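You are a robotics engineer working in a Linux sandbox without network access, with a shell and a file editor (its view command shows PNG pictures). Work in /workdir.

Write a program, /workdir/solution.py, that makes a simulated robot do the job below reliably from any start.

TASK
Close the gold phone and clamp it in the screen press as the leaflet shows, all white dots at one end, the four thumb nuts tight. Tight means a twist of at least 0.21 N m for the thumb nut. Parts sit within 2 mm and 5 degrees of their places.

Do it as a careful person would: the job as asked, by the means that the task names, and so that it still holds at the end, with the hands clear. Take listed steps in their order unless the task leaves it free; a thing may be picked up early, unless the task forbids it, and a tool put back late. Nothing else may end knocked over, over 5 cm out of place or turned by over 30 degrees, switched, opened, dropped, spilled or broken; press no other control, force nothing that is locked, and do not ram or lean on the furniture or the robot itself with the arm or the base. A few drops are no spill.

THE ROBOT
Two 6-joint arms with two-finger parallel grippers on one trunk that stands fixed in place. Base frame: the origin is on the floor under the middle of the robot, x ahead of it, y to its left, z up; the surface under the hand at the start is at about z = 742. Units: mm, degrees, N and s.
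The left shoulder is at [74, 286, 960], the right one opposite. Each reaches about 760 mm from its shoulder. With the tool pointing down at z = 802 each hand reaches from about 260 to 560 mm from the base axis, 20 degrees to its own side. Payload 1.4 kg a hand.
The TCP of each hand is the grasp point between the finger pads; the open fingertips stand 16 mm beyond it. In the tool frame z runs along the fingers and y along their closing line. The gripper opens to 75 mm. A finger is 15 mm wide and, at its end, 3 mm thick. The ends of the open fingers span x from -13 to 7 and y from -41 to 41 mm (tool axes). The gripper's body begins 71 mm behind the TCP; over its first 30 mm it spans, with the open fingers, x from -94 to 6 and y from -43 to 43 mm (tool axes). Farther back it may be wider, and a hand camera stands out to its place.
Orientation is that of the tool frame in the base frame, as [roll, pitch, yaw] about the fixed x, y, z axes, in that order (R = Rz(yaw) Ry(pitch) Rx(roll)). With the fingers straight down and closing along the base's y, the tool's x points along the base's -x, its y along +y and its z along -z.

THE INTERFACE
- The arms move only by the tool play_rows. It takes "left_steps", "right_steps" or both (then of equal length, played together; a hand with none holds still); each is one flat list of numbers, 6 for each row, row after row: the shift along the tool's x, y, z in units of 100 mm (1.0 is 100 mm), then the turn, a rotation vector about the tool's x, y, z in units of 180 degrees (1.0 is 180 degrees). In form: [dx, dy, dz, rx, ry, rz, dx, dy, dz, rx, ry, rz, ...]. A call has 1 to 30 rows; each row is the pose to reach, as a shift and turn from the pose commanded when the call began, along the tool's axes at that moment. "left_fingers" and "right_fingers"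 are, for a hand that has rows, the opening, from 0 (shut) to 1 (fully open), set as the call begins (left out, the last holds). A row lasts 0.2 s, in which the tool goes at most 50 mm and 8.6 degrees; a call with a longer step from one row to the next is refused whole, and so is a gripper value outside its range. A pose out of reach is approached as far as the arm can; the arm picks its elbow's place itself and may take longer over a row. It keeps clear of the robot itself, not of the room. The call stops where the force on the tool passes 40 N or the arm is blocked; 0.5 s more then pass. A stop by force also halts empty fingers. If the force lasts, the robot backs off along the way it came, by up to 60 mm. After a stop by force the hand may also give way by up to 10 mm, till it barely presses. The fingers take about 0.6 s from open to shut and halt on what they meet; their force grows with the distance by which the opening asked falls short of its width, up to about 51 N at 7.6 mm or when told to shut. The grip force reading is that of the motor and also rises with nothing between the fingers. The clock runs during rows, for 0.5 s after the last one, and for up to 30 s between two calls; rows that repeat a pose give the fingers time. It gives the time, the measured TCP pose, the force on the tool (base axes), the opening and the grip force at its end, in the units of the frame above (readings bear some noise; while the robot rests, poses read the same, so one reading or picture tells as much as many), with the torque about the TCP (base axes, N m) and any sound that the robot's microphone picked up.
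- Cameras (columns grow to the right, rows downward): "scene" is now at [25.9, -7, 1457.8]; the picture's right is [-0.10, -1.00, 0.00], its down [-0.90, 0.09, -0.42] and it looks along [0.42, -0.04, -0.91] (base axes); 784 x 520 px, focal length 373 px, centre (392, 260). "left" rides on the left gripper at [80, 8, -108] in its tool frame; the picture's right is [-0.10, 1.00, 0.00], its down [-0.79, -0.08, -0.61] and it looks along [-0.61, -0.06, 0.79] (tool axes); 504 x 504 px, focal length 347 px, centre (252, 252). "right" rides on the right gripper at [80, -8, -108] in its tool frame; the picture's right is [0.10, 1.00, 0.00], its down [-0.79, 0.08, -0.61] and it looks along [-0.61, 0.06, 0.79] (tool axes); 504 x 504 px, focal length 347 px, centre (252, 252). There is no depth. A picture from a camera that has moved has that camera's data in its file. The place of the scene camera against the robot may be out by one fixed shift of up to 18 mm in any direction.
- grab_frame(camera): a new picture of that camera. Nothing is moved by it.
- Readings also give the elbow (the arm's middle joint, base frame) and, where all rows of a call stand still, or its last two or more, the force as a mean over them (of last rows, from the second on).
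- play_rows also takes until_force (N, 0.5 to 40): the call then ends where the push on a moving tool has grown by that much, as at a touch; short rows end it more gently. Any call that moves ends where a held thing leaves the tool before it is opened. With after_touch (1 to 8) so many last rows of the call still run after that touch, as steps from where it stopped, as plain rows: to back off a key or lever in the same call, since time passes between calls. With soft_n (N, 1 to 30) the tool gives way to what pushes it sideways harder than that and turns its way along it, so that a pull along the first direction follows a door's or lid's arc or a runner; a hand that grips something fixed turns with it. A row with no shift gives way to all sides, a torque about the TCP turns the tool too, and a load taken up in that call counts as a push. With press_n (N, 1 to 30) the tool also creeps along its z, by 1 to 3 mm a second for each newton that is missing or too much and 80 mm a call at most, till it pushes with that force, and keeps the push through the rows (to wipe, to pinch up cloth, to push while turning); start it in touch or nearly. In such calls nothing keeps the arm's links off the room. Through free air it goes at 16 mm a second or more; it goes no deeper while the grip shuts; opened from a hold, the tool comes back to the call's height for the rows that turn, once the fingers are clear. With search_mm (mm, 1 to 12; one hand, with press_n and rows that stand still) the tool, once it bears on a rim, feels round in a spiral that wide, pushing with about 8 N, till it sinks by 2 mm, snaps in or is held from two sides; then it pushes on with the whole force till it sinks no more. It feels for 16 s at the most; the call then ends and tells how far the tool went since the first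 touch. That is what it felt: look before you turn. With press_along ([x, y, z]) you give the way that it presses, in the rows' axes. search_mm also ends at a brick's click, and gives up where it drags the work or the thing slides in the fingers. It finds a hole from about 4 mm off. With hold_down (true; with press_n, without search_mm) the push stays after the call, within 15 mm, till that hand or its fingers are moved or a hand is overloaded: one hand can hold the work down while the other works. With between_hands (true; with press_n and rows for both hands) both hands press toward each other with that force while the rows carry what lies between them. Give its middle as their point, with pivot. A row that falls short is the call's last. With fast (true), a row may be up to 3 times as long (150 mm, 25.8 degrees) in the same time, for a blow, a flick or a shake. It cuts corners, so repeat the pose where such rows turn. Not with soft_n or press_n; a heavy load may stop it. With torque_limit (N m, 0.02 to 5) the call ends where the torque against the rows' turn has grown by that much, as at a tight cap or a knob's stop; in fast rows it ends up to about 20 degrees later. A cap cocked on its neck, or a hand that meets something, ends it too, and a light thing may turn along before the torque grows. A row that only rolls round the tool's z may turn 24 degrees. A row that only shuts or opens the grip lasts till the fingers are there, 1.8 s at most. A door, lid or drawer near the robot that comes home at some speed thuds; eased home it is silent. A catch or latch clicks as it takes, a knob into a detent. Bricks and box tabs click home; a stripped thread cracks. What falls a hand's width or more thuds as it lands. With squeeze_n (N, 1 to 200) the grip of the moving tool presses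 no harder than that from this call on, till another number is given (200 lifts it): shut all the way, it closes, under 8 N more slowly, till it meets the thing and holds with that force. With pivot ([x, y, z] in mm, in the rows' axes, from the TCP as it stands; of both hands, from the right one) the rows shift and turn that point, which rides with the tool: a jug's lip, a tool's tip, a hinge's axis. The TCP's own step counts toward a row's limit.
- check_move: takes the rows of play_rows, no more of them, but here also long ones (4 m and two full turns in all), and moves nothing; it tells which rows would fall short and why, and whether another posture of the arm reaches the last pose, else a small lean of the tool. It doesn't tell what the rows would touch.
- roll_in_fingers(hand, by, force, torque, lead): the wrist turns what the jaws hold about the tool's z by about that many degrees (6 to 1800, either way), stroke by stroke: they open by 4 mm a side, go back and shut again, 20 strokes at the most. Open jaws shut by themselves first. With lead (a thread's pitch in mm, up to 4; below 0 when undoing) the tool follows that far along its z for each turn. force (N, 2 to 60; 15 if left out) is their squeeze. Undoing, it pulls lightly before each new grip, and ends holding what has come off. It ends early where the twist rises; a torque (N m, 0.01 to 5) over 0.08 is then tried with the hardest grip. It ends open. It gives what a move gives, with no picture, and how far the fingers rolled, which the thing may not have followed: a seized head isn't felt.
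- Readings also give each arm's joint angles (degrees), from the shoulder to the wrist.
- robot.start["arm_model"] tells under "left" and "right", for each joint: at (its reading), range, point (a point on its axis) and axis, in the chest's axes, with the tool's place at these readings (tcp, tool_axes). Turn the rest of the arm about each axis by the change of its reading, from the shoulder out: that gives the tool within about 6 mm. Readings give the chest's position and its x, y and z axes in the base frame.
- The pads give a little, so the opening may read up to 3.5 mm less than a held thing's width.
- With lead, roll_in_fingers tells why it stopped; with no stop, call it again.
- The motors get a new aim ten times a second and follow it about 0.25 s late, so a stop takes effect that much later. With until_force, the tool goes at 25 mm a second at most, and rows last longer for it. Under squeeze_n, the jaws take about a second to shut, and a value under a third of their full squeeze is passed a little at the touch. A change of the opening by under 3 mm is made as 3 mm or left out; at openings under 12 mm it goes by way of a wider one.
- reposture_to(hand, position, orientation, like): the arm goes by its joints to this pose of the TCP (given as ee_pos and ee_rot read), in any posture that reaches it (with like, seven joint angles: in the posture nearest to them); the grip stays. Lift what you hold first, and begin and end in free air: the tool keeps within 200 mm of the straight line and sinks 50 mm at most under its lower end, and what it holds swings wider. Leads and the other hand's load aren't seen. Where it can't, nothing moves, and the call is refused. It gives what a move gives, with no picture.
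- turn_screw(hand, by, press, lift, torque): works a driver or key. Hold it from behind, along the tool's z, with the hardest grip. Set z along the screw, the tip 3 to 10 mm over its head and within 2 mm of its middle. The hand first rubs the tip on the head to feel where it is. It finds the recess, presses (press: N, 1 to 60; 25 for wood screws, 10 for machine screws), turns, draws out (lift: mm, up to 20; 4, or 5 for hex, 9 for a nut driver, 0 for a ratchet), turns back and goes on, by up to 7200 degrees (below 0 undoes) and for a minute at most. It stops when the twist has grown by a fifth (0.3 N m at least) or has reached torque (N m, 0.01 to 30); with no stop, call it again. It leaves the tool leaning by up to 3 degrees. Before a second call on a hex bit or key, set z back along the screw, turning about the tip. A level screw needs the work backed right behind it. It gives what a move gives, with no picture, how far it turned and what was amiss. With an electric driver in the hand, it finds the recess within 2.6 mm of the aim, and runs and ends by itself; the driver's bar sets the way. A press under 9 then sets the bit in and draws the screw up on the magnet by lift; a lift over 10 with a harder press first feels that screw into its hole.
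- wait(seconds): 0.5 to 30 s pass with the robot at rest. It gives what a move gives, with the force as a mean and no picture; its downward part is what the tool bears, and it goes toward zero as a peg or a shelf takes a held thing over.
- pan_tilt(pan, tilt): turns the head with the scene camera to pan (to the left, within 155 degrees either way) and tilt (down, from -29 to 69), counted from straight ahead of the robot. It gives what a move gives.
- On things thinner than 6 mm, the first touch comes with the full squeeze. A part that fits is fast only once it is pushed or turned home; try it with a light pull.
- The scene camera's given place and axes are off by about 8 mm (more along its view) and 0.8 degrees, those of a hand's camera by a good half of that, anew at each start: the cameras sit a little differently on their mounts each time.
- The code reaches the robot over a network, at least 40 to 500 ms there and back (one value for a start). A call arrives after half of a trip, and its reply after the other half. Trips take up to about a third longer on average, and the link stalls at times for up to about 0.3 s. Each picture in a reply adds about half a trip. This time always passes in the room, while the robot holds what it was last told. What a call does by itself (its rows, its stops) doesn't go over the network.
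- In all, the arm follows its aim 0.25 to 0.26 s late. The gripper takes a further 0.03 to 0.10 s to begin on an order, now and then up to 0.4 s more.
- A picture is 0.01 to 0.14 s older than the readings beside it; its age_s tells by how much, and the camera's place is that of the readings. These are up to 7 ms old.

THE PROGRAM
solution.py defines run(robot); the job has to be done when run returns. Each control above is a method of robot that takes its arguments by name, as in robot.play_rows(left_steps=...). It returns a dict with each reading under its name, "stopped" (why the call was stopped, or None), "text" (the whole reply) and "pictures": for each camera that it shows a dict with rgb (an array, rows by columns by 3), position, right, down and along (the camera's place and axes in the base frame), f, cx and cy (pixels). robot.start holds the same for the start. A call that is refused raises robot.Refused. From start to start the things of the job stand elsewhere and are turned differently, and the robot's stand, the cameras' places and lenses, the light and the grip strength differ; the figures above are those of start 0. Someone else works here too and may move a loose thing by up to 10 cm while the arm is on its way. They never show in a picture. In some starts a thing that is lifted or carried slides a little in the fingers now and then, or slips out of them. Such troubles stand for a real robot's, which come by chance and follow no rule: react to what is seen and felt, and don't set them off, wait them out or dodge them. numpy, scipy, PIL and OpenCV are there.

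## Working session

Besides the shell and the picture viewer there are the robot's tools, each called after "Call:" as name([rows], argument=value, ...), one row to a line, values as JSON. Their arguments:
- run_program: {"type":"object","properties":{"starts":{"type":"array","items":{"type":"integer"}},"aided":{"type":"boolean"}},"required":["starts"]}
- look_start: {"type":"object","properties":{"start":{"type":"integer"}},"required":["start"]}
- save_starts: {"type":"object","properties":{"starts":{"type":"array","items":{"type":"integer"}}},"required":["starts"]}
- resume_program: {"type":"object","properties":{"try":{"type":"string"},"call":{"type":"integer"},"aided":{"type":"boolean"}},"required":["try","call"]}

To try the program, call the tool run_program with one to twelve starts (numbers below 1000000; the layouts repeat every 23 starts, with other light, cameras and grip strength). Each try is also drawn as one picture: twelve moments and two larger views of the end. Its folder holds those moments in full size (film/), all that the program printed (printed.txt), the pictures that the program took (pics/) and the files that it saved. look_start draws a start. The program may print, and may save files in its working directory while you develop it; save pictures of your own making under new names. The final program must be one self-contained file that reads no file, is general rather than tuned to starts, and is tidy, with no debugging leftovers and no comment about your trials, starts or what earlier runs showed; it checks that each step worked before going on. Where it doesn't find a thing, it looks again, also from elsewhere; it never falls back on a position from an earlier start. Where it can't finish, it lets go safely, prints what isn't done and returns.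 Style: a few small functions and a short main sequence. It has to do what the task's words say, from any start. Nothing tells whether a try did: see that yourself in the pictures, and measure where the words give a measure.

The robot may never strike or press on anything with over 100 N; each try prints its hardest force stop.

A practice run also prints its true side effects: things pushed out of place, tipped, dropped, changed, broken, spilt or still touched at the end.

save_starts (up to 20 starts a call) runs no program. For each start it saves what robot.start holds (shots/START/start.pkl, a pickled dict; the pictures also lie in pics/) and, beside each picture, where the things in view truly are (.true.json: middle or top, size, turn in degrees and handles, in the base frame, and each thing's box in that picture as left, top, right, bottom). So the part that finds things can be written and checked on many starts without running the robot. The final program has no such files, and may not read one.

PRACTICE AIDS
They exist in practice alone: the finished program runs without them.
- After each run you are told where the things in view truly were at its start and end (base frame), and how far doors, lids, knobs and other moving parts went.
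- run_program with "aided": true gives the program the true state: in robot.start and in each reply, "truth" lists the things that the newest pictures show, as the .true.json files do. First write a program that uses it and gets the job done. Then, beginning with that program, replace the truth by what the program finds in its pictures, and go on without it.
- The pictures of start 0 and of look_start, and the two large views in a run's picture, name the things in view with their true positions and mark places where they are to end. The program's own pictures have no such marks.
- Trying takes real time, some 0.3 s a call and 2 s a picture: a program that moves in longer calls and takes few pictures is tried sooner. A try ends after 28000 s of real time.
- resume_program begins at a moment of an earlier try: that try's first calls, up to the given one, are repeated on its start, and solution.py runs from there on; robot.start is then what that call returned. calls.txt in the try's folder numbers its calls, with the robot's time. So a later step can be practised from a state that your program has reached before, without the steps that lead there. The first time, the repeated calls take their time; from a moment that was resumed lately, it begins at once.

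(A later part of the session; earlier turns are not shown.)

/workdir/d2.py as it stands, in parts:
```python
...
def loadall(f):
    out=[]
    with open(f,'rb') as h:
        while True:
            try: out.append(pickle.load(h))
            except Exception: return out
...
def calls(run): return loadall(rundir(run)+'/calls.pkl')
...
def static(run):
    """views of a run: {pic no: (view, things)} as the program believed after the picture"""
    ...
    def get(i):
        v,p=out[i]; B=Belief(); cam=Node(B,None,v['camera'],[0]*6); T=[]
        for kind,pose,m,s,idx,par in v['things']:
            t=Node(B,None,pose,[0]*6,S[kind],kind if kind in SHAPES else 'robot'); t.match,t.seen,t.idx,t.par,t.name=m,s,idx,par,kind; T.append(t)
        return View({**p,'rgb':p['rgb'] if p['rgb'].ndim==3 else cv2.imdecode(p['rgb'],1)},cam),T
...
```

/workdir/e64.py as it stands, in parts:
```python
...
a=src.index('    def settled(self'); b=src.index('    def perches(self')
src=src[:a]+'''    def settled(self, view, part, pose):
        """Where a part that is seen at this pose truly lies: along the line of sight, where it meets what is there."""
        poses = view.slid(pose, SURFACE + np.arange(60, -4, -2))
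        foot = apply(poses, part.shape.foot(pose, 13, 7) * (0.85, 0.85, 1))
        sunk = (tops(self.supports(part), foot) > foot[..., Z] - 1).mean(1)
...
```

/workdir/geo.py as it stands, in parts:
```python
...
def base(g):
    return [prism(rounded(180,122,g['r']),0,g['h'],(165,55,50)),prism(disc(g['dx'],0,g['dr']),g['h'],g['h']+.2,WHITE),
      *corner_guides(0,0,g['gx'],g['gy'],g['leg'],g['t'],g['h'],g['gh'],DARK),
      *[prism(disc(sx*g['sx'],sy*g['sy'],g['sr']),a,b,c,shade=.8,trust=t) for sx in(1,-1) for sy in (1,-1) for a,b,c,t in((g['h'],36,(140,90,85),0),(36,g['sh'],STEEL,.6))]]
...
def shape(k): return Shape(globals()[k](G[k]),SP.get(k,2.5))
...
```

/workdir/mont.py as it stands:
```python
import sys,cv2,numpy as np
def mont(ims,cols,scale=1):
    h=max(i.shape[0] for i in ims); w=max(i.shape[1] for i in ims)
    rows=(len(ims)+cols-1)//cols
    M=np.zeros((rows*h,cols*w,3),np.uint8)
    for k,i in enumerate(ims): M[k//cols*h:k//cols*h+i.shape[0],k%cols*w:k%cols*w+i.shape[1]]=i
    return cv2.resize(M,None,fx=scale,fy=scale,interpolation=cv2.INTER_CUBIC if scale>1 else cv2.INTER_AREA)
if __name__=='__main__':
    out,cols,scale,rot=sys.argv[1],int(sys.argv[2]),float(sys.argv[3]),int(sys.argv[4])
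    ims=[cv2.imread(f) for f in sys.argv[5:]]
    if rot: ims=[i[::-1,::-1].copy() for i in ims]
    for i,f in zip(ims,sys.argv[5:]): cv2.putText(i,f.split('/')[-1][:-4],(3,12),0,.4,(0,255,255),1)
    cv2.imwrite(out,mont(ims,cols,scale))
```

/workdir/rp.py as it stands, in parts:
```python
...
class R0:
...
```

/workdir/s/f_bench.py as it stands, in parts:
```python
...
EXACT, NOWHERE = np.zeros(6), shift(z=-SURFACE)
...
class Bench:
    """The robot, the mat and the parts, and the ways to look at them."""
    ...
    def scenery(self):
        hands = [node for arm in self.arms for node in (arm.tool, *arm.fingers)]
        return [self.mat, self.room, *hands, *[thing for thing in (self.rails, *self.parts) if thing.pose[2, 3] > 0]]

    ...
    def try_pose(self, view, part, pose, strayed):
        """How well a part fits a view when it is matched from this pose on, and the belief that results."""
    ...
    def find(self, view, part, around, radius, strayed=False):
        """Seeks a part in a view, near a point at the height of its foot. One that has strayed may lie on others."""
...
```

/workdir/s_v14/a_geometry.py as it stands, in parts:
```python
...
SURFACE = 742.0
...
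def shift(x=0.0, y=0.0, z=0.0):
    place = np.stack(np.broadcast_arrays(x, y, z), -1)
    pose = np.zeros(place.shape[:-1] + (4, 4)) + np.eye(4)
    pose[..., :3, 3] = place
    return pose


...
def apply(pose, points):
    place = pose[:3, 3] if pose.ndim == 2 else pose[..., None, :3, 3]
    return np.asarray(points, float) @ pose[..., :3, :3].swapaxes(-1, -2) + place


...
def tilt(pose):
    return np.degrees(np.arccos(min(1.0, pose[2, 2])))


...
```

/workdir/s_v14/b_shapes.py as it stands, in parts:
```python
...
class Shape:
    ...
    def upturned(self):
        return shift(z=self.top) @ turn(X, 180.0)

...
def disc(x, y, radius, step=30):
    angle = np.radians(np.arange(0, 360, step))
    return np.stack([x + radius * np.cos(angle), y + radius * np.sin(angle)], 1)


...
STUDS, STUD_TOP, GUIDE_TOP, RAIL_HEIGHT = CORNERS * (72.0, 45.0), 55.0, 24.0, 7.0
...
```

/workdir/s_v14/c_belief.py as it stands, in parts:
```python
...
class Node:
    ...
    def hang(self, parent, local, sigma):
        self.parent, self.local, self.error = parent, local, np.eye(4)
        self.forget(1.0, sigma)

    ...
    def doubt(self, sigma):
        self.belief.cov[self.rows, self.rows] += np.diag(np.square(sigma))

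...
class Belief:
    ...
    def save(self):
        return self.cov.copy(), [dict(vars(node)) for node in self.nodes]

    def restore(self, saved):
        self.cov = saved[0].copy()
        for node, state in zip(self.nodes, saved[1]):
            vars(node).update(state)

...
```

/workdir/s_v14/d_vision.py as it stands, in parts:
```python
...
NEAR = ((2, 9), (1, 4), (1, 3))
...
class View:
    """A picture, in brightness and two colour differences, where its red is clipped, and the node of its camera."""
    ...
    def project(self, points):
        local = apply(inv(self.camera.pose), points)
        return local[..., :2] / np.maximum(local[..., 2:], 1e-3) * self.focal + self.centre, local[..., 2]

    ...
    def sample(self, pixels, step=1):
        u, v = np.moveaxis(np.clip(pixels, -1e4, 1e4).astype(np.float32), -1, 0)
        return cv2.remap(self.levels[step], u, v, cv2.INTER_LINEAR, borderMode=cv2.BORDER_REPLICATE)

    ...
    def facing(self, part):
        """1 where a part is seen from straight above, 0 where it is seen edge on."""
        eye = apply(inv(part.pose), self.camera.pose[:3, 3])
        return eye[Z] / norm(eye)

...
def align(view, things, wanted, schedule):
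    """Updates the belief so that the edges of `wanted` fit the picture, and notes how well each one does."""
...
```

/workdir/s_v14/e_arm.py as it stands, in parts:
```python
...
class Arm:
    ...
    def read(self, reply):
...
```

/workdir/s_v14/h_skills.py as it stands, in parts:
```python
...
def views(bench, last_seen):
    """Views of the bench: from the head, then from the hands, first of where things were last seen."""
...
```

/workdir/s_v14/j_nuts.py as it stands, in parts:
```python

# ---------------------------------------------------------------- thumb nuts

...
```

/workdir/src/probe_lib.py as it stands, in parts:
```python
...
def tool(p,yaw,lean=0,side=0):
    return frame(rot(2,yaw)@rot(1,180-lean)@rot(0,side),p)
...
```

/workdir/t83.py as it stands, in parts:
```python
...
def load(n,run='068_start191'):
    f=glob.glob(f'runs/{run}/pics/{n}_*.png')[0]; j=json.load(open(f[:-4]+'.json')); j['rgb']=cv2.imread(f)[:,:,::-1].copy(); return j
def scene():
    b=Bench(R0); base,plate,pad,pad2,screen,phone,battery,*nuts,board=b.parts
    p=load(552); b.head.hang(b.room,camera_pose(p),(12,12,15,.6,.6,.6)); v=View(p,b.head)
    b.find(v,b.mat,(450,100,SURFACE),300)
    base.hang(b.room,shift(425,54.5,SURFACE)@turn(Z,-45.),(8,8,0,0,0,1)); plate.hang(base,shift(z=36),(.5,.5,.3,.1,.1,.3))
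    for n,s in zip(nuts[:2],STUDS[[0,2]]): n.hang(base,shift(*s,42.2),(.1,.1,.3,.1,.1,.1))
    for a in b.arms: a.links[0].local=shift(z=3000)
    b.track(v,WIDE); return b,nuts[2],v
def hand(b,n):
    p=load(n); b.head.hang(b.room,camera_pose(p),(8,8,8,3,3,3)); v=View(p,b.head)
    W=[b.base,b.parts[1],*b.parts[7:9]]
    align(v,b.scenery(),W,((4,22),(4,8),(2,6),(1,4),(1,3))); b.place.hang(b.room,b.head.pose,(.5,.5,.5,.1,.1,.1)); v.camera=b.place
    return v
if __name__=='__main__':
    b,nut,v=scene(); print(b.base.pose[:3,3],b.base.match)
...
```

View /workdir/pics/n.png

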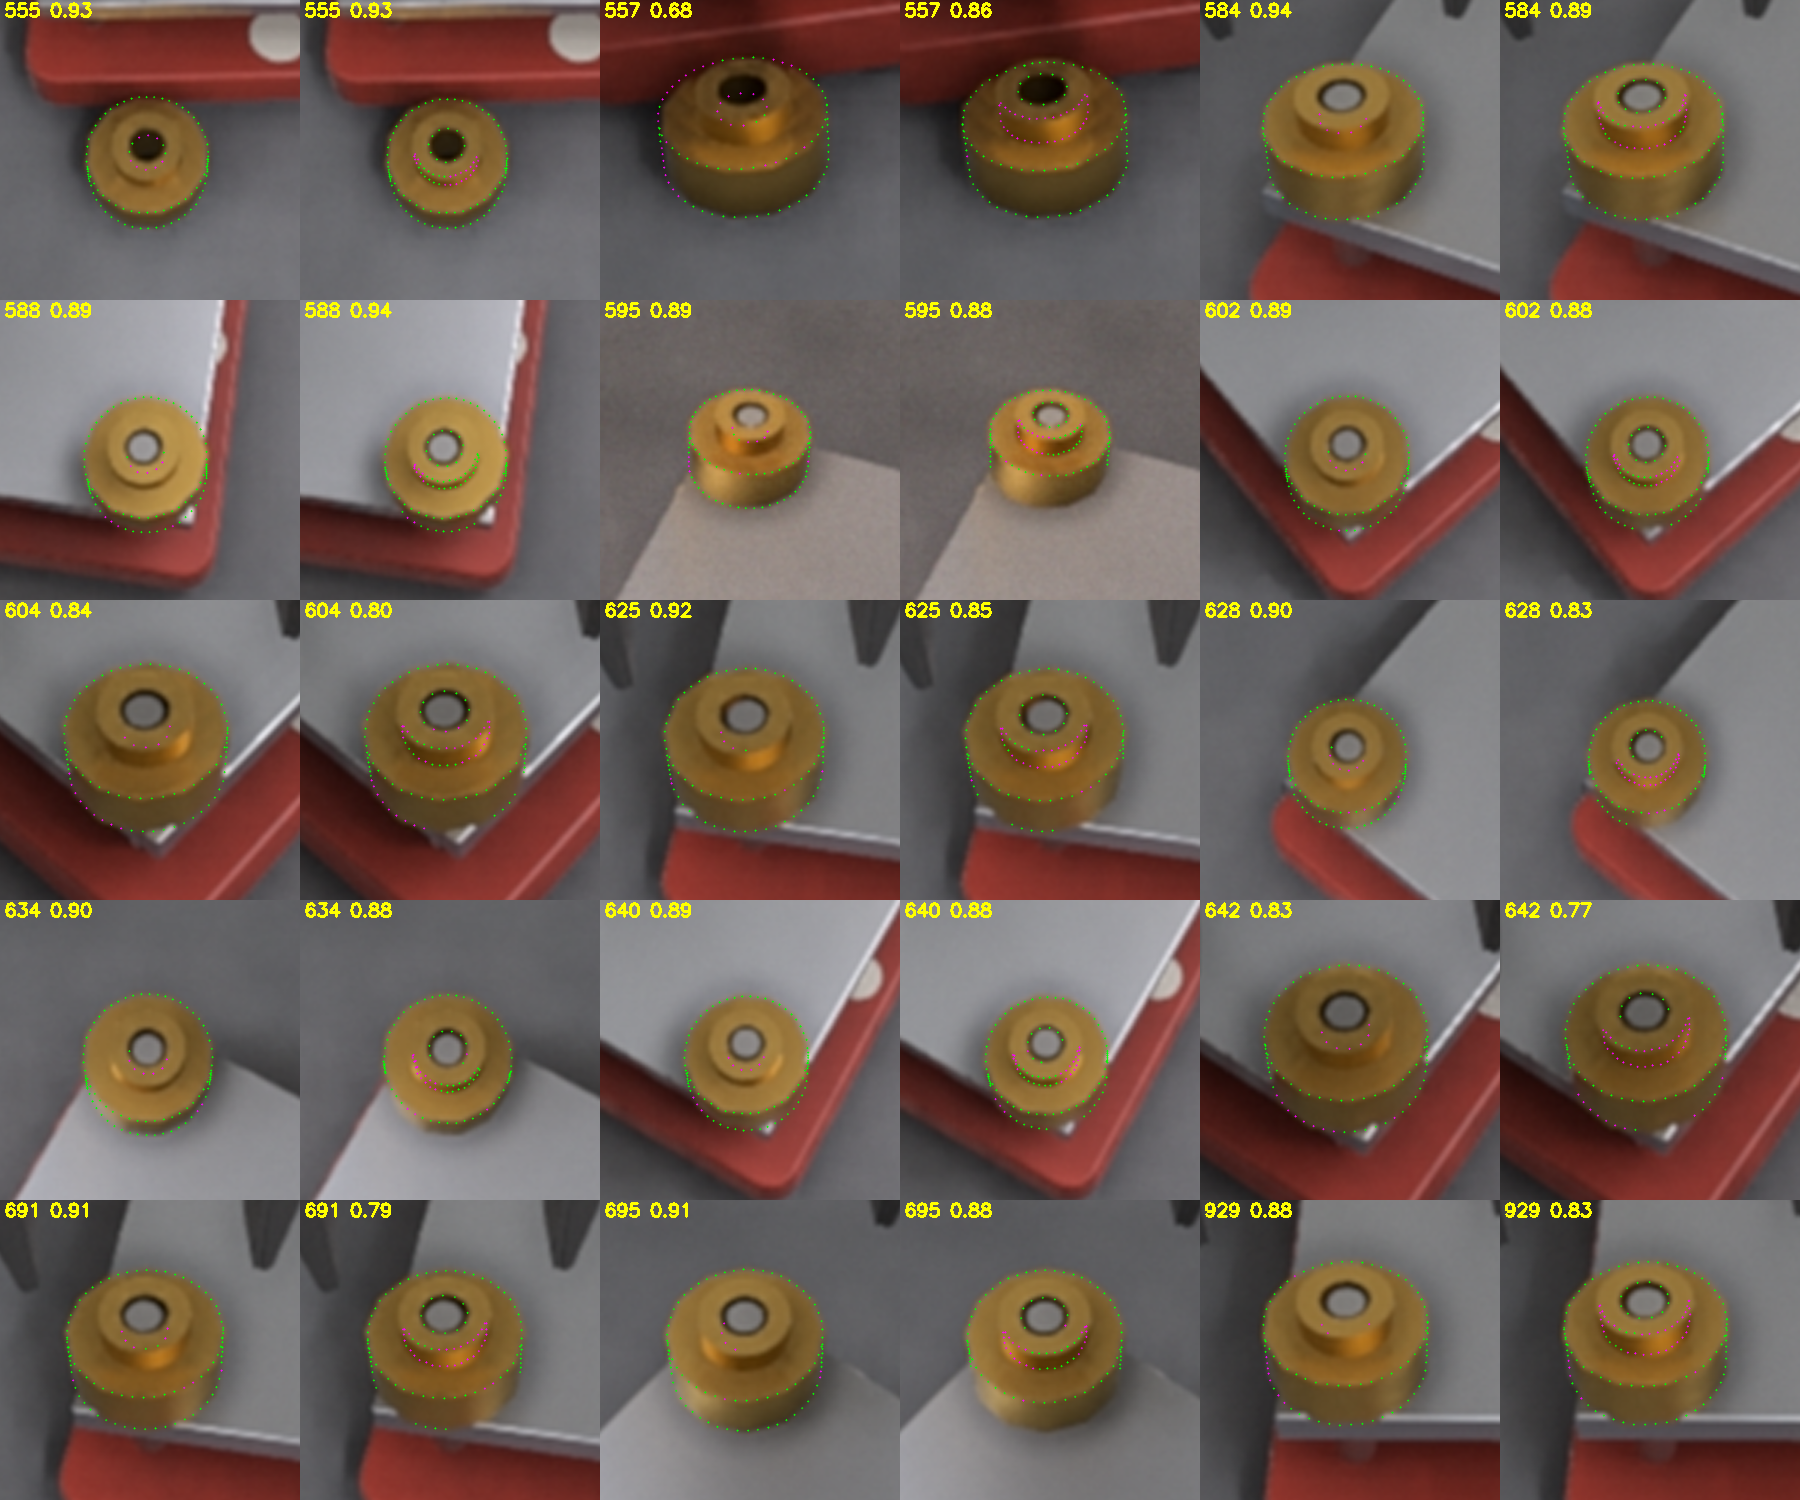

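```bash
cd /workdir && ls -d runs/*/ | sed 's/_start.*//' | sort | uniq -c | tr '\n' ' '; echo; ls runs/*/views.pkl | sed 's/_start.*//' | sort | uniq -c | tr '\n' ' '; echo; grep -l "OTHER SIDE\|FAULT flipped nut" runs/*/log.txt | tr '\n' ' '; sed -n 20,60p d2.py; grep -n "check_side" s/*.py; df -h . | tail -1
```

```text
      1 runs/002       1 runs/004       1 runs/005       1 runs/006       1 runs/007       1 runs/008       3 runs/009       1 runs/010       1 runs/011       1 runs/012       1 runs/013       1 runs/014       1 runs/015       1 runs/016       1 runs/017       1 runs/018       2 runs/019       6 runs/020       2 runs/021       4 runs/022       6 runs/023       1 runs/024       1 runs/025       1 runs/026       8 runs/027      10 runs/028      10 runs/029       1 runs/030      10 runs/031      12 runs/032       1 runs/033       1 runs/034       1 runs/035       1 runs/036       1 runs/037      12 runs/038       1 runs/039       1 runs/040       1 runs/041       1 runs/042      12 runs/043      12 runs/044       1 runs/045       1 runs/046       1 runs/047       6 runs/048       6 runs/049      12 runs/050       1 runs/051       1 runs/052       8 runs/053      12 runs/054      11 runs/055       2 runs/056      12 runs/057      12 runs/058       3 runs/059       1 runs/060       1 runs/061      12 runs/062       1 runs/063       1 runs/064       1 runs/065       8 runs/066      12 runs/067      12 runs/068 
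      1 runs/010       1 runs/011       1 runs/015       1 runs/017       1 runs/018       6 runs/020       2 runs/021       4 runs/022       6 runs/023       1 runs/024       1 runs/025       1 runs/026       8 runs/027      10 runs/028      10 runs/029       1 runs/030      10 runs/031      12 runs/032       1 runs/033       1 runs/034       1 runs/035       1 runs/036       1 runs/037      12 runs/038       1 runs/040       1 runs/041       1 runs/042      12 runs/043      12 runs/044       1 runs/045       1 runs/046       1 runs/047       6 runs/048       6 runs/049       1 runs/051       8 runs/053       2 runs/056       3 runs/059       1 runs/060       1 runs/061       1 runs/064       1 runs/065       8 runs/066 
runs/030_start6/log.txt runs/031_start25/log.txt runs/031_start29/log.txt runs/032_start54/log.txt runs/035_start51/log.txt runs/053_start35/log.txt runs/056_start125/log.txt runs/059_start148/log.txt runs/060_start148/log.txt runs/061_start148/log.txt     with open(f,'rb') as h:
        while True:
            try: out.append(pickle.load(h))
            except Exception: return out
def rundir(run): return sorted(glob.glob(f'/workdir/runs/{run}*'))[0] if not os.path.isdir(f'/workdir/runs/{run}') else f'/workdir/runs/{run}'
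def calls(run): return loadall(rundir(run)+'/calls.pkl')
def dev_log(*a): print(*['%.2f'%x if isinstance(x,float) else x for x in a])
def dev_view(*a): pass
def dev_mark(*a): pass
exec('def dev_find'+open('/workdir/devhead.py').read().split('def dev_find')[1])
def static(run):
    """views of a run: {pic no: (view, things)} as the program believed after the picture"""
    C={c[3]:c for c in calls(run)}; out={}
    S=dict(SHAPES,palm=PALM,deck=DECK,**{'f1':FINGERS[1],'f-1':FINGERS[-1]})
    for v in loadall(rundir(run)+'/views.pkl'):
        k=v['call']
        while C[k][0]!='grab_frame': k-=1
        out[v['pic']]=(v,list(C[k][2]['pictures'].values())[0])
    def get(i):
        v,p=out[i]; B=Belief(); cam=Node(B,None,v['camera'],[0]*6); T=[]
        for kind,pose,m,s,idx,par in v['things']:
            t=Node(B,None,pose,[0]*6,S[kind],kind if kind in SHAPES else 'robot'); t.match,t.seen,t.idx,t.par,t.name=m,s,idx,par,kind; T.append(t)
        return View({**p,'rgb':p['rgb'] if p['rgb'].ndim==3 else cv2.imdecode(p['rgb'],1)},cam),T
    get.keys=list(out); get.raw=out
    return get
def meas(r,side): return from_axes(Rotation.from_euler('xyz',r[side+'_ee_rot'],degrees=True).as_matrix(),r[side+'_ee_pos'])
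def chain(run,side):
    C=calls(run); cmd=meas(C[0][2],side); out=[]; q=joints_for(side,cmd)
    for name,kw,r,n in C[1:]:
        if name=='play_rows' and side+'_steps' in kw:
            rows=np.reshape(kw[side+'_steps'],(-1,6))*np.repeat((100,180),3)
            P=np.array([cmd]+[cmd@from_twist(x) for x in rows]); cmd=P[-1]
            if 'now the measured' in r['text']: cmd=meas(r,side)
            out.append(dict(n=n,Q=joints_for(side,P),q0=q,q=joints_for(side,meas(r,side)),r=r,kw=kw)); q=out[-1]['q']
        elif 'now the measured' in r.get('text',''): cmd=meas(r,side)
    return out
def torques(side,q,r):
    L=list(itertools.accumulate(link_steps(side,q),np.matmul)); p=L[-1][:3,3]
    F,M=np.array(r[side+'_wrist_force']),np.array(r[side+'_torque'])
    return np.array([L[k+1][:3,AXES[k]]@(M+np.cross(p-L[k+1][:3,3],F)/1000) for k in range(6)])
def fineq(r,side='left'):
s/f_bench.py:162:    def check_side(self, view, nut):
s/i_parts.py:44:        bench.check_side(view, part)
/dev/vda        252G  7.9G   74G  10% /
```

```bash
cd /workdir && cat > t84.py <<'EOF'
"""collects close views of loose or just seated nuts"""
from rp import *
import rp
out=[]; rng=np.random.default_rng(0)
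for f in sorted(glob.glob('runs/*/views.pkl')):
    run=f.split('/')[1]
    if int(run[:3])<29: continue
    try: g=static(run); TR={c[3]:c[2].get('truth') for c in calls(run)}
    except Exception as e: print(run,e); continue
    up=[];n0=len(out)
    for pic in g.keys:
        v,p=g.raw[pic]; tr=TR.get(v['call'])
        if not tr or p['cx']>300: continue
        cam=v['camera']; tcp=apply(cam,(0,0,134.)); palms=[t[4] for t in v['things'] if t[0]=='palm']
        N=[t for t in v['things'] if t[0]=='nut' and t[3]>45]
        if not N: continue
        t=min(N,key=lambda t:norm(t[1][:3,3]-tcp))
        if t[5] in palms or norm(t[1][:3,3]-tcp)>140: continue
        T=[x for x in tr if x['name']=='thumb nut']
        if not T: continue
        x=min(T,key=lambda x:norm(np.subtract(x['centre'],apply(t[1],(0,0,7.5)))))
        if norm(np.subtract(x['centre'],apply(t[1],(0,0,7.5))))>25: continue
        row=dict(run=run,pic=pic,v=v,p=p,idx=t[4],tilt=x.get('tilt',0),z=t[1][2,3]-SURFACE)
        if row['tilt']>8: out.append(row)
        elif not 38<row['z']<46: up.append(row)
    n1=len(out)-n0
    out+=[up[k] for k in rng.permutation(len(up))[:6]]
    if n1: print(run,n1,[r['tilt'] for r in out[n0:n0+n1]],flush=True)
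    del g,TR
pickle.dump(out,open('nutviews.pkl','wb')); print(len(out))
EOF
time python3 t84.py 2>&1 | tail -30
```

```text
043_start83 [Errno 2] No such file or directory: '/workdir/runs/043_start83/calls.pkl'
044_start80 [Errno 2] No such file or directory: '/workdir/runs/044_start80/calls.pkl'
044_start81 [Errno 2] No such file or directory: '/workdir/runs/044_start81/calls.pkl'
044_start84 [Errno 2] No such file or directory: '/workdir/runs/044_start84/calls.pkl'
044_start85 [Errno 2] No such file or directory: '/workdir/runs/044_start85/calls.pkl'
044_start86 [Errno 2] No such file or directory: '/workdir/runs/044_start86/calls.pkl'
044_start87 [Errno 2] No such file or directory: '/workdir/runs/044_start87/calls.pkl'
044_start88 [Errno 2] No such file or directory: '/workdir/runs/044_start88/calls.pkl'
044_start89 [Errno 2] No such file or directory: '/workdir/runs/044_start89/calls.pkl'
044_start90 [Errno 2] No such file or directory: '/workdir/runs/044_start90/calls.pkl'
044_start91 [Errno 2] No such file or directory: '/workdir/runs/044_start91/calls.pkl'
044_start93 [Errno 2] No such file or directory: '/workdir/runs/044_start93/calls.pkl'
044_start94 [Errno 2] No such file or directory: '/workdir/runs/044_start94/calls.pkl'
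049_start16 4 [90, 90, 90, 90]
051_start105 [Errno 2] No such file or directory: '/workdir/runs/051_start105/calls.pkl'
053_start23 [Errno 2] No such file or directory: '/workdir/runs/053_start23/calls.pkl'
053_start26 [Errno 2] No such file or directory: '/workdir/runs/053_start26/calls.pkl'
053_start31 [Errno 2] No such file or directory: '/workdir/runs/053_start31/calls.pkl'
053_start32 [Errno 2] No such file or directory: '/workdir/runs/053_start32/calls.pkl'
053_start33 [Errno 2] No such file or directory: '/workdir/runs/053_start33/calls.pkl'
053_start35 [Errno 2] No such file or directory: '/workdir/runs/053_start35/calls.pkl'
053_start38 [Errno 2] No such file or directory: '/workdir/runs/053_start38/calls.pkl'
053_start41 [Errno 2] No such file or directory: '/workdir/runs/053_start41/calls.pkl'
056_start125 [Errno 2] No such file or directory: '/workdir/runs/056_start125/calls.pkl'
056_start134 [Errno 2] No such file or directory: '/workdir/runs/056_start134/calls.pkl'
059_start141 [Errno 2] No such file or directory: '/workdir/runs/059_start141/calls.pkl'
059_start144 [Errno 2] No such file or directory: '/workdir/runs/059_start144/calls.pkl'
059_start148 [Errno 2] No such file or directory: '/workdir/runs/059_start148/calls.pkl'
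061_start148 5 [180, 180, 180, 90, 90]
198
real	0m7.487s
user	0m4.034s
sys	0m1.420s
```

```bash
cd /workdir && ls runs/029_start6 runs/030_start6 runs/031_start25 runs/044_start80 | tr '\n' ' '; ls runs/044_start80/pics | head -5; grep -h "OTHER SIDE\|FAULT flipped nut" runs/*/log.txt | head -40; cat > t84.py <<'EOF'
"""collects close views of loose or just seated nuts"""
from rp import *
out=[]; rng=np.random.default_rng(0)
for f in sorted(glob.glob('runs/*/views.pkl')):
    run=f.split('/')[1]
    if int(run[:3])<29: continue
    F=sorted(glob.glob(f'runs/{run}/pics/*.png'),key=lambda f:int(os.path.basename(f).split('_')[0]))
    if not F: continue
    J=[(x,json.load(open(x[:-4]+'.json'))) for x in F]; P=np.array([j['position'] for _,j in J])
    V=list({v['pic']:v for v in loadall(f)}.values()); log=open(f'runs/{run}/log.txt').read()
    special='OTHER SIDE' in log or run in ('029_start6',) or any(t[0]=='nut' and tilt(t[1])>30 for v in V for t in v['things'])
    skip=[k for k,(x,j) in enumerate(J) if os.path.basename(x).startswith('000')]
    shiftp=len(J)-V[-1]['pic']
    up=[]
    for v in V:
        k=v['pic']+shiftp-1
        if not 0<=k<len(J) or norm(P[k]-v['camera'][:3,3])>45: continue
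        x,p=J[k]
        if p['cx']>300: continue
        cam=v['camera']; tcp=apply(cam,(0,0,134.)); palms=[t[4] for t in v['things'] if t[0]=='palm']
        N=[t for t in v['things'] if t[0]=='nut' and t[3]>45]
        if not N: continue
        t=min(N,key=lambda t:norm(t[1][:3,3]-tcp))
        if t[5] in palms or norm(t[1][:3,3]-tcp)>140: continue
        row=dict(run=run,pic=v['pic'],v=v,p=p,file=x,idx=t[4],tilt=tilt(t[1]),z=t[1][2,3]-SURFACE,match=t[2])
        if row['tilt']>12 or (run=='029_start6' and 95<=v['pic']<=104): out.append(row)
        elif not 38<row['z']<46: up.append(row)
    out+=[up[k] for k in rng.permutation(len(up))[:5]]
pickle.dump(out,open('nutviews.pkl','wb')); print(len(out),[(r['run'],r['pic'],round(r['tilt'])) for r in out if r['tilt']>12 or r['run']=='029_start6'])
EOF
python3 t84.py | tail
```

```text
runs/029_start6: calls.txt film.png log.txt mark_1024.pkl mark_1036.pkl mark_1053.pkl mark_1067.pkl mark_108.pkl mark_1113.pkl mark_1125.pkl mark_1144.pkl mark_1154.pkl mark_1203.pkl mark_1226.pkl mark_126.pkl mark_148.pkl mark_213.pkl mark_254.pkl mark_29.pkl mark_310.pkl mark_332.pkl mark_357.pkl mark_362.pkl mark_380.pkl mark_414.pkl mark_425.pkl mark_445.pkl mark_510.pkl mark_515.pkl mark_527.pkl mark_57.pkl mark_584.pkl mark_656.pkl mark_67.pkl mark_681.pkl mark_734.pkl mark_759.pkl mark_796.pkl mark_829.pkl mark_854.pkl mark_877.pkl mark_901.pkl mark_918.pkl mark_948.pkl mark_957.pkl mark_971.pkl mark_990.pkl printed.txt solution.py views.pkl  runs/030_start6: calls.pkl calls.txt film.png log.txt mark_392.pkl mark_406.pkl mark_472.pkl mark_500.pkl mark_551.pkl printed.txt solution.py views.pkl  runs/031_start25: calls.pkl calls.txt film.png log.txt mark_102.pkl mark_135.pkl mark_179.pkl mark_196.pkl mark_240.pkl mark_261.pkl mark_28.pkl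 mark_288.pkl mark_303.pkl mark_313.pkl mark_333.pkl mark_384.pkl mark_409.pkl mark_425.pkl mark_432.pkl mark_435.pkl mark_57.pkl printed.txt solution.py views.pkl  runs/044_start80: calls.txt film.png log.txt mark_117.pkl mark_196.pkl mark_240.pkl mark_290.pkl mark_30.pkl mark_329.pkl mark_356.pkl mark_374.pkl mark_392.pkl mark_410.pkl mark_428.pkl mark_451.pkl mark_469.pkl mark_487.pkl mark_505.pkl mark_523.pkl mark_541.pkl mark_559.pkl mark_577.pkl mark_595.pkl mark_613.pkl mark_63.pkl mark_631.pkl mark_649.pkl mark_668.pkl mark_671.pkl printed.txt solution.py views.pkl [392 790s] OTHER SIDE 0.87 0.74
[313 589s] OTHER SIDE 0.99 0.92
[514 748s] OTHER SIDE 0.85 0.76
[567 1041s] OTHER SIDE 0.89 0.89
[573 1050s] OTHER SIDE 0.98 0.88
[514 844s] OTHER SIDE 0.89 0.79
[541 887s] OTHER SIDE 0.94 0.91
[704 1098s] OTHER SIDE 0.88 0.88
[595 1234s] OTHER SIDE 0.90 0.81
[601 1247s] OTHER SIDE 0.94 0.89
[660 1110s] OTHER SIDE 0.87 0.75
[727 1237s] OTHER SIDE 0.89 0.84
[733 1257s] OTHER SIDE 0.86 0.74
[742 1276s] OTHER SIDE 0.84 0.82
[748 1296s] OTHER SIDE 0.90 0.79
[757 1315s] OTHER SIDE 0.91 0.85
[763 1334s] OTHER SIDE 0.87 0.74
[772 1354s] OTHER SIDE 0.93 0.85
[778 1373s] OTHER SIDE 0.89 0.78
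[787 1392s] OTHER SIDE 0.93 0.84
[793 1412s] OTHER SIDE 0.85 0.74
[802 1430s] OTHER SIDE 0.91 0.89
[808 1450s] OTHER SIDE 0.89 0.76
[817 1468s] OTHER SIDE 0.91 0.87
[823 1488s] OTHER SIDE 0.87 0.76
[832 1506s] OTHER SIDE 0.84 0.84
[838 1526s] OTHER SIDE 0.88 0.76
[847 1544s] OTHER SIDE 0.92 0.83
[853 1564s] OTHER SIDE 0.86 0.71
[709 1187s] OTHER SIDE 0.89 0.87
46 []ls: cannot access 'runs/044_start80/pics': No such file or directory
```

```bash
cd /workdir && cat > t84.py <<'EOF'
"""collects close views of loose or just seated nuts"""
from rp import *
out=[]; rng=np.random.default_rng(0)
for f in sorted(glob.glob('runs/*/calls.pkl')):
    run=f.split('/')[1]
    if int(run[:3])<29 or not os.path.exists(f'runs/{run}/views.pkl'): continue
    try: g=static(run); TR={c[3]:c[2].get('truth') for c in calls(run)}
    except Exception as e: print(run,e); continue
    up=[];n0=len(out)
    for pic in g.keys:
        v,p=g.raw[pic]; tr=TR.get(v['call'])
        if not tr or p['cx']>300: continue
        cam=v['camera']; tcp=apply(cam,(0,0,134.)); palms=[t[4] for t in v['things'] if t[0]=='palm']
        N=[t for t in v['things'] if t[0]=='nut' and t[3]>45]
        if not N: continue
        t=min(N,key=lambda t:norm(t[1][:3,3]-tcp))
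        if t[5] in palms or norm(t[1][:3,3]-tcp)>140: continue
        T=[x for x in tr if x['name']=='thumb nut']
        if not T: continue
        x=min(T,key=lambda x:norm(np.subtract(x['centre'],apply(t[1],(0,0,7.5)))))
        if norm(np.subtract(x['centre'],apply(t[1],(0,0,7.5))))>25: continue
        row=dict(run=run,pic=pic,v=v,p=p,idx=t[4],tilt=x.get('tilt',0),z=t[1][2,3]-SURFACE,match=t[2],btilt=tilt(t[1]))
        if row['tilt']>8: out.append(row)
        elif not 38<row['z']<46 and t[2]>.5: up.append(row)
    n1=len(out)-n0
    out+=[up[k] for k in rng.permutation(len(up))[:10]]
    print(run,len(up),[(r['tilt'],round(r['btilt'])) for r in out[n0:n0+n1]],flush=True)
    del g,TR
pickle.dump(out,open('nutviews.pkl','wb')); print(len(out))
EOF
python3 t84.py 2>&1 | tail -60 | cut -c1-200
```

```text
030_start6 6 [(180, 0), (180, 0), (180, 179), (180, 179)]
031_start25 19 [(180, 0), (180, 179), (90, 91), (90, 91)]
033_start47 0 []
034_start52 0 []
035_start51 3 [(90, 90), (90, 89), (90, 90), (180, 0), (180, 180), (180, 180), (90, 91), (90, 91)]
036_start49 7 []
037_start49 8 []
038_start59 31 []
038_start65 6 []
040_start65 0 []
041_start59 1 []
042_start60 2 []
045_start80 8 []
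046_start80 0 []
047_start80 10 []
048_start0 31 []
048_start11 19 []
048_start13 21 []
048_start19 12 []
048_start7 22 []
048_start8 19 []
049_start13 32 []
049_start16 15 [(90, 85), (90, 90), (90, 90), (90, 90)]
049_start21 7 []
049_start3 45 []
049_start5 10 []
049_start7 22 []
060_start148 0 []
061_start148 4 [(180, 1), (180, 179), (180, 179), (90, 91), (90, 92)]
064_start170 1 []
065_start170 0 []
066_start100 28 []
066_start101 30 []
066_start102 34 []
066_start103 32 []
066_start104 40 []
066_start105 22 []
066_start106 23 []
066_start107 0 []
288
```

```bash
cd /workdir && cat > t85.py <<'EOF'
"""match and bore score of both sides of a nut"""
from rp import *
import d2,t83
d2.dev_log=d2.dev_find=d2.dev_view=lambda *a:0
def bench_of(r):
    v,p=r['v'],r['p']; b=Bench(R0); N=b.belief.nodes
    for kind,pose,m,s,idx,par in sorted(v['things'],key=lambda t:t[0]!='phone' and t[0]!='base' and t[0]!='palm'):
        if par is None: continue
        P=b.room if kind=='palm' else N[par]; N[idx].hang(P,inv(P.pose)@pose,EXACT); N[idx].match,N[idx].seen=m,s
    rgb=cv2.imdecode(p['rgb'],1)
    cam=min(b.arms,key=lambda a:norm(a.tool.pose[:3,3]-v['camera'][:3,3])).camera
    cam.hang(cam.parent,inv(cam.parent.pose)@v['camera'],EXACT)
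    return b,View({**p,'rgb':rgb},cam),N[r['idx']]
def cases():
    for r in pickle.load(open('nutviews.pkl','rb')): yield (r['run'],r['pic'],r['tilt'],*bench_of(r))
    b,nut,v=t83.scene(); b.find(v,nut,(360,110,SURFACE),60,True); s=b.belief.save()
    for n in (555,557,584,588,595,602,604,625,628,634,640,642,691,695,929):
        b.belief.restore(s)
        if n>560: nut.hang(b.room,b.base.pose@shift(*STUDS[1],41),(1,1,1,1,1,1))
        v=t83.hand(b,n); nut.doubt((3,3,0,0,0,3)); align(v,b.scenery(),[nut],NEAR)
        yield '191',n,180,b,v,nut
def bore(view,nut):
    rings=np.array([np.c_[disc(0,0,r),np.full(12,nut.shape.top*(view.facing(nut)>0))] for r in (3,5.7)])
    inner,outer=np.maximum(view.sample(view.project(apply(nut.pose,rings))[0])[...,2],0).mean(1)
    return 1-inner/(outer+1)
if __name__=='__main__':
    R=[]
    for run,pic,t,b,v,nut in cases():
        row=[]
        for rep in range(2):
            two=[b.try_pose(v,nut,p,False) for p in (nut.pose,nut.pose@nut.shape.upturned())]; S=[]
            for m,bel in two:
                b.belief.restore(bel); S.append((m,bore(v,nut),abs(tilt(nut.pose)-t),v.facing(nut)))
            k=int(S[1][2]<S[0][2]) if abs(t-90)>30 else rep
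            R.append((run,pic,t,rep,*S[k][:2],*S[1-k][:2],S[k][3])); b.belief.restore(two[1-k][1])
    pickle.dump(R,open('sides.pkl','wb'))
    A=np.array([r[2:] for r in R],float); flat=np.abs(A[:,0]-90)>30
    for name,m in (('upright',flat&(A[:,0]<90)),('flipped',flat&(A[:,0]>90)),('rim',~flat)):
        print(name,m.sum(),'match margin',np.percentile(A[m,2]-A[m,4],(0,2,10,50,100)),'bore margin',np.percentile(A[m,3]-A[m,5],(0,2,10,50,100)),'right bore',np.percentile(A[m,3],(0,2,10,50,100)),'wrong bore',np.percentile(A[m,5],(0,50,90,98,100)))
    for r in R:
        if r[2]>8 or r[5]-r[7]<.15: print(*r[:4],np.array(r[4:]))
EOF
time python3 t85.py 2>&1 | tail -150 | cut -c1-220
```

```text
upright 526 match margin [-0.44  0.    0.19  0.37  0.95] bore margin [-0.11 -0.    0.13  0.5   1.3 ] right bore [0.   0.13 0.56 0.74 0.91] wrong bore [-0.54  0.21  0.54  0.74  0.85]
flipped 54 match margin [-0.12 -0.11 -0.08 -0.    0.89] bore margin [-0.01 -0.01  0.05  0.27  0.71] right bore [0.52 0.52 0.63 0.74 0.92] wrong bore [-0.03  0.43  0.58  0.93  0.93]
rim 26 match margin [-0.44 -0.27 -0.03  0.15  0.47] bore margin [-0.34 -0.34 -0.25  0.02  0.49] right bore [-0.39 -0.39 -0.18 -0.03  0.4 ] wrong bore [-0.19 -0.05  0.23  0.34  0.34]
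030_start6 95 180 0 [ 0.91  0.67  0.93  0.52 -0.93]
030_start6 95 180 1 [ 0.91  0.67  0.93  0.52 -0.93]
030_start6 96 180 0 [ 0.87  0.74  0.74  0.33 -0.8 ]
030_start6 96 180 1 [ 0.87  0.74  0.73  0.33 -0.8 ]
030_start6 97 180 0 [ 0.93  0.7   0.92  0.54 -0.94]
030_start6 97 180 1 [ 0.92  0.7   0.92  0.54 -0.94]
030_start6 98 180 0 [ 1.    0.92  1.    0.93 -1.  ]
030_start6 98 180 1 [ 1.    0.92  1.    0.93 -1.  ]
030_start6 125 0 0 [0.83 0.61 0.68 0.59 0.88]
030_start6 125 0 1 [0.66 0.48 0.71 0.59 0.95]
031_start25 81 180 0 [ 0.95  0.66  0.92  0.47 -0.94]
031_start25 81 180 1 [ 0.94  0.66  0.92  0.47 -0.94]
031_start25 83 180 0 [ 0.94  0.52  0.18  0.52 -0.28]
031_start25 83 180 1 [ 0.94  0.52  0.18  0.52 -0.28]
031_start25 87 90 0 [ 0.93 -0.    0.57  0.34  0.39]
031_start25 87 90 1 [ 0.93 -0.    0.56  0.34  0.39]
031_start25 88 90 0 [ 0.83 -0.06  0.73 -0.08  0.89]
031_start25 88 90 1 [ 0.83 -0.06  0.73 -0.08  0.89]
031_start25 77 0 0 [0.95 0.66 0.76 0.53 0.95]
031_start25 77 0 1 [0.95 0.66 0.76 0.53 0.95]
035_start51 106 90 0 [ 0.79 -0.12  0.88  0.13 -0.82]
035_start51 106 90 1 [ 0.79 -0.12  0.88  0.13 -0.82]
035_start51 107 90 0 [ 0.89  0.2   0.79 -0.05  0.84]
035_start51 107 90 1 [ 0.88  0.2   0.77 -0.06  0.84]
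035_start51 108 90 0 [0.72 0.22 0.69 0.23 0.94]
035_start51 108 90 1 [0.71 0.22 0.69 0.23 0.94]
035_start51 112 180 0 [ 0.94  0.69  0.92  0.49 -0.93]
035_start51 112 180 1 [ 0.94  0.69  0.91  0.49 -0.93]
035_start51 113 180 0 [ 0.92  0.72  0.89  0.43 -0.91]
035_start51 113 180 1 [ 0.92  0.72  0.9   0.43 -0.91]
035_start51 114 180 0 [ 0.89  0.67  0.   -0.03 -0.31]
035_start51 114 180 1 [ 0.89  0.67  0.   -0.03 -0.31]
035_start51 118 90 0 [0.93 0.07 0.56 0.1  0.43]
035_start51 118 90 1 [0.93 0.07 0.55 0.1  0.43]
035_start51 119 90 0 [ 0.81 -0.03  0.71 -0.09  0.89]
035_start51 119 90 1 [ 0.81 -0.03  0.7  -0.09  0.89]
036_start49 44 0 0 [0.   0.09 0.34 0.01 0.23]
036_start49 44 0 1 [0.   0.09 0.33 0.01 0.23]
036_start49 43 0 0 [0.92 0.74 0.08 0.74 0.44]
036_start49 43 0 1 [0.92 0.74 0.08 0.74 0.44]
036_start49 51 0 0 [0.82 0.74 0.06 0.74 0.87]
036_start49 51 0 1 [0.84 0.74 0.05 0.74 0.87]
037_start49 50 0 0 [0.84 0.19 0.15 0.19 0.23]
037_start49 50 0 1 [0.84 0.19 0.15 0.19 0.23]
037_start49 44 0 0 [0.   0.15 0.34 0.08 0.23]
037_start49 44 0 1 [0.   0.15 0.35 0.07 0.23]
038_start59 20 0 0 [ 0.    0.08  0.42 -0.04  0.24]
038_start59 20 0 1 [ 0.    0.06  0.41 -0.04  0.23]
038_start59 19 0 0 [0.58 0.   0.   0.01 0.36]
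038_start59 19 0 1 [0.59 0.   0.   0.01 0.36]
045_start80 79 0 0 [0.95 0.68 0.   0.68 0.68]
045_start80 79 0 1 [0.95 0.68 0.   0.68 0.68]
045_start80 76 0 0 [1.   0.9  0.66 0.85 1.  ]
045_start80 76 0 1 [1.   0.9  0.66 0.85 1.  ]
045_start80 84 0 0 [0.96 0.79 0.8  0.67 0.97]
045_start80 84 0 1 [0.96 0.79 0.79 0.67 0.97]
048_start13 45 0 0 [0.79 0.08 0.41 0.1  0.26]
048_start13 45 0 1 [0.79 0.08 0.42 0.1  0.26]
048_start13 53 0 0 [0.97 0.68 0.9  0.56 0.85]
048_start13 53 0 1 [0.97 0.68 0.9  0.56 0.85]
048_start19 33 0 0 [0.59 0.29 0.   0.2  0.84]
048_start19 33 0 1 [0.6  0.29 0.   0.2  0.84]
048_start7 28 0 0 [0.   0.13 0.   0.1  0.83]
048_start7 28 0 1 [0.   0.13 0.   0.1  0.83]
048_start7 33 0 0 [1.   0.83 0.68 0.82 0.99]
048_start7 33 0 1 [1.   0.83 0.68 0.82 0.99]
049_start16 63 90 0 [ 0.99 -0.15  0.52 -0.17  0.1 ]
049_start16 63 90 1 [ 0.99 -0.14  0.52 -0.17  0.1 ]
049_start16 64 90 0 [ 0.   -0.15  0.44 -0.02  0.11]
049_start16 64 90 1 [ 0.73 -0.21  0.44 -0.02  0.08]
049_start16 68 90 0 [ 0.96  0.2   0.76 -0.01  0.71]
049_start16 68 90 1 [ 0.96  0.2   0.76 -0.01  0.71]
049_start16 69 90 0 [ 0.73  0.4   0.58 -0.09  0.94]
049_start16 69 90 1 [ 0.74  0.4   0.61 -0.08  0.94]
049_start16 21 0 0 [0.92 0.9  0.41 0.79 0.98]
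049_start16 21 0 1 [0.92 0.89 0.42 0.79 0.98]
049_start16 20 0 0 [1.   0.8  0.67 0.74 0.99]
049_start16 20 0 1 [1.   0.8  0.68 0.74 0.99]
049_start7 28 0 0 [0.   0.16 0.   0.05 0.83]
049_start7 28 0 1 [0.   0.16 0.   0.05 0.83]
061_start148 143 180 0 [ 0.89  0.66  0.89 -0.   -0.66]
061_start148 143 180 1 [ 0.89  0.66  0.9  -0.01 -0.66]
061_start148 144 180 0 [ 0.87  0.65  0.86  0.49 -0.95]
061_start148 144 180 1 [ 0.87  0.65  0.87  0.49 -0.95]
061_start148 145 180 0 [ 1.    0.85  1.    0.85 -1.  ]
061_start148 145 180 1 [ 1.    0.86  1.    0.85 -1.  ]
061_start148 149 90 0 [ 0.81 -0.05  0.67 -0.14 -0.29]
061_start148 149 90 1 [ 0.81 -0.04  0.67 -0.14 -0.3 ]
061_start148 150 90 0 [ 0.58 -0.39  0.33 -0.18 -0.12]
061_start148 150 90 1 [ 0.59 -0.39  0.35 -0.19 -0.12]
066_start101 27 0 0 [0.89 0.69 0.   0.69 0.77]
066_start101 27 0 1 [0.89 0.69 0.   0.69 0.77]
066_start102 28 0 0 [0.75 0.57 0.01 0.57 0.54]
066_start102 28 0 1 [0.75 0.57 0.01 0.57 0.54]
066_start103 71 0 0 [0.68 0.63 0.06 0.61 0.59]
066_start103 71 0 1 [0.68 0.63 0.06 0.61 0.59]
066_start105 29 0 0 [0.88 0.54 0.1  0.54 0.33]
066_start105 29 0 1 [0.88 0.54 0.1  0.53 0.33]
066_start105 70 0 1 [0.87 0.38 0.38 0.27 0.29]
066_start106 52 0 0 [0.   0.05 0.44 0.07 0.21]
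066_start106 52 0 1 [0.   0.06 0.44 0.07 0.21]
066_start106 24 0 0 [0.94 0.84 0.07 0.85 0.56]
066_start106 24 0 1 [0.94 0.84 0.07 0.85 0.56]
066_start106 80 0 0 [0.8  0.62 0.19 0.62 0.7 ]
066_start106 80 0 1 [0.8  0.62 0.19 0.62 0.7 ]
191 555 180 0 [ 0.93  0.58  0.93  0.41 -0.92]
191 555 180 1 [ 0.93  0.58  0.93  0.4  -0.92]
191 557 180 0 [ 0.86  0.63  0.68  0.2  -0.63]
191 557 180 1 [ 0.84  0.63  0.71  0.19 -0.63]
191 584 180 0 [ 0.89  0.77  0.94  0.06 -0.69]
191 584 180 1 [ 0.88  0.77  0.98  0.05 -0.69]
191 588 180 0 [ 0.94  0.76  0.89  0.52 -0.94]
191 588 180 1 [ 0.94  0.76  0.9   0.51 -0.94]
191 595 180 0 [ 0.88  0.68  0.89  0.12 -0.68]
191 595 180 1 [ 0.87  0.68  0.89  0.11 -0.68]
191 602 180 0 [ 0.88  0.76  0.89  0.49 -0.92]
191 602 180 1 [ 0.87  0.76  0.9   0.49 -0.93]
191 604 180 0 [ 0.8   0.8   0.84  0.27 -0.82]
191 604 180 1 [ 0.81  0.8   0.86  0.27 -0.82]
191 625 180 0 [ 0.85  0.75  0.92  0.38 -0.82]
191 625 180 1 [ 0.85  0.75  0.93  0.37 -0.82]
191 628 180 0 [ 0.83  0.74  0.9   0.55 -0.93]
191 628 180 1 [ 0.85  0.74  0.91  0.54 -0.93]
191 634 180 0 [ 0.88  0.76  0.9   0.61 -0.96]
191 634 180 1 [ 0.85  0.75  0.95  0.59 -0.96]
191 640 180 0 [ 0.88  0.74  0.89  0.47 -0.93]
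191 640 180 1 [ 0.89  0.74  0.89  0.47 -0.93]
191 642 180 0 [ 0.77  0.79  0.83  0.28 -0.83]
191 642 180 1 [ 0.77  0.79  0.86  0.27 -0.83]
191 691 180 0 [ 0.79  0.8   0.91  0.34 -0.81]
191 691 180 1 [ 0.83  0.8   0.94  0.33 -0.81]
191 695 180 0 [ 0.88  0.8   0.91  0.27 -0.83]
191 695 180 1 [ 0.87  0.8   0.91  0.25 -0.83]
191 929 180 0 [ 0.83  0.77  0.88  0.2  -0.74]
191 929 180 1 [ 0.83  0.77  0.9   0.19 -0.74]
real	1m30.202s
user	1m38.110s
sys	0m0.293s
```

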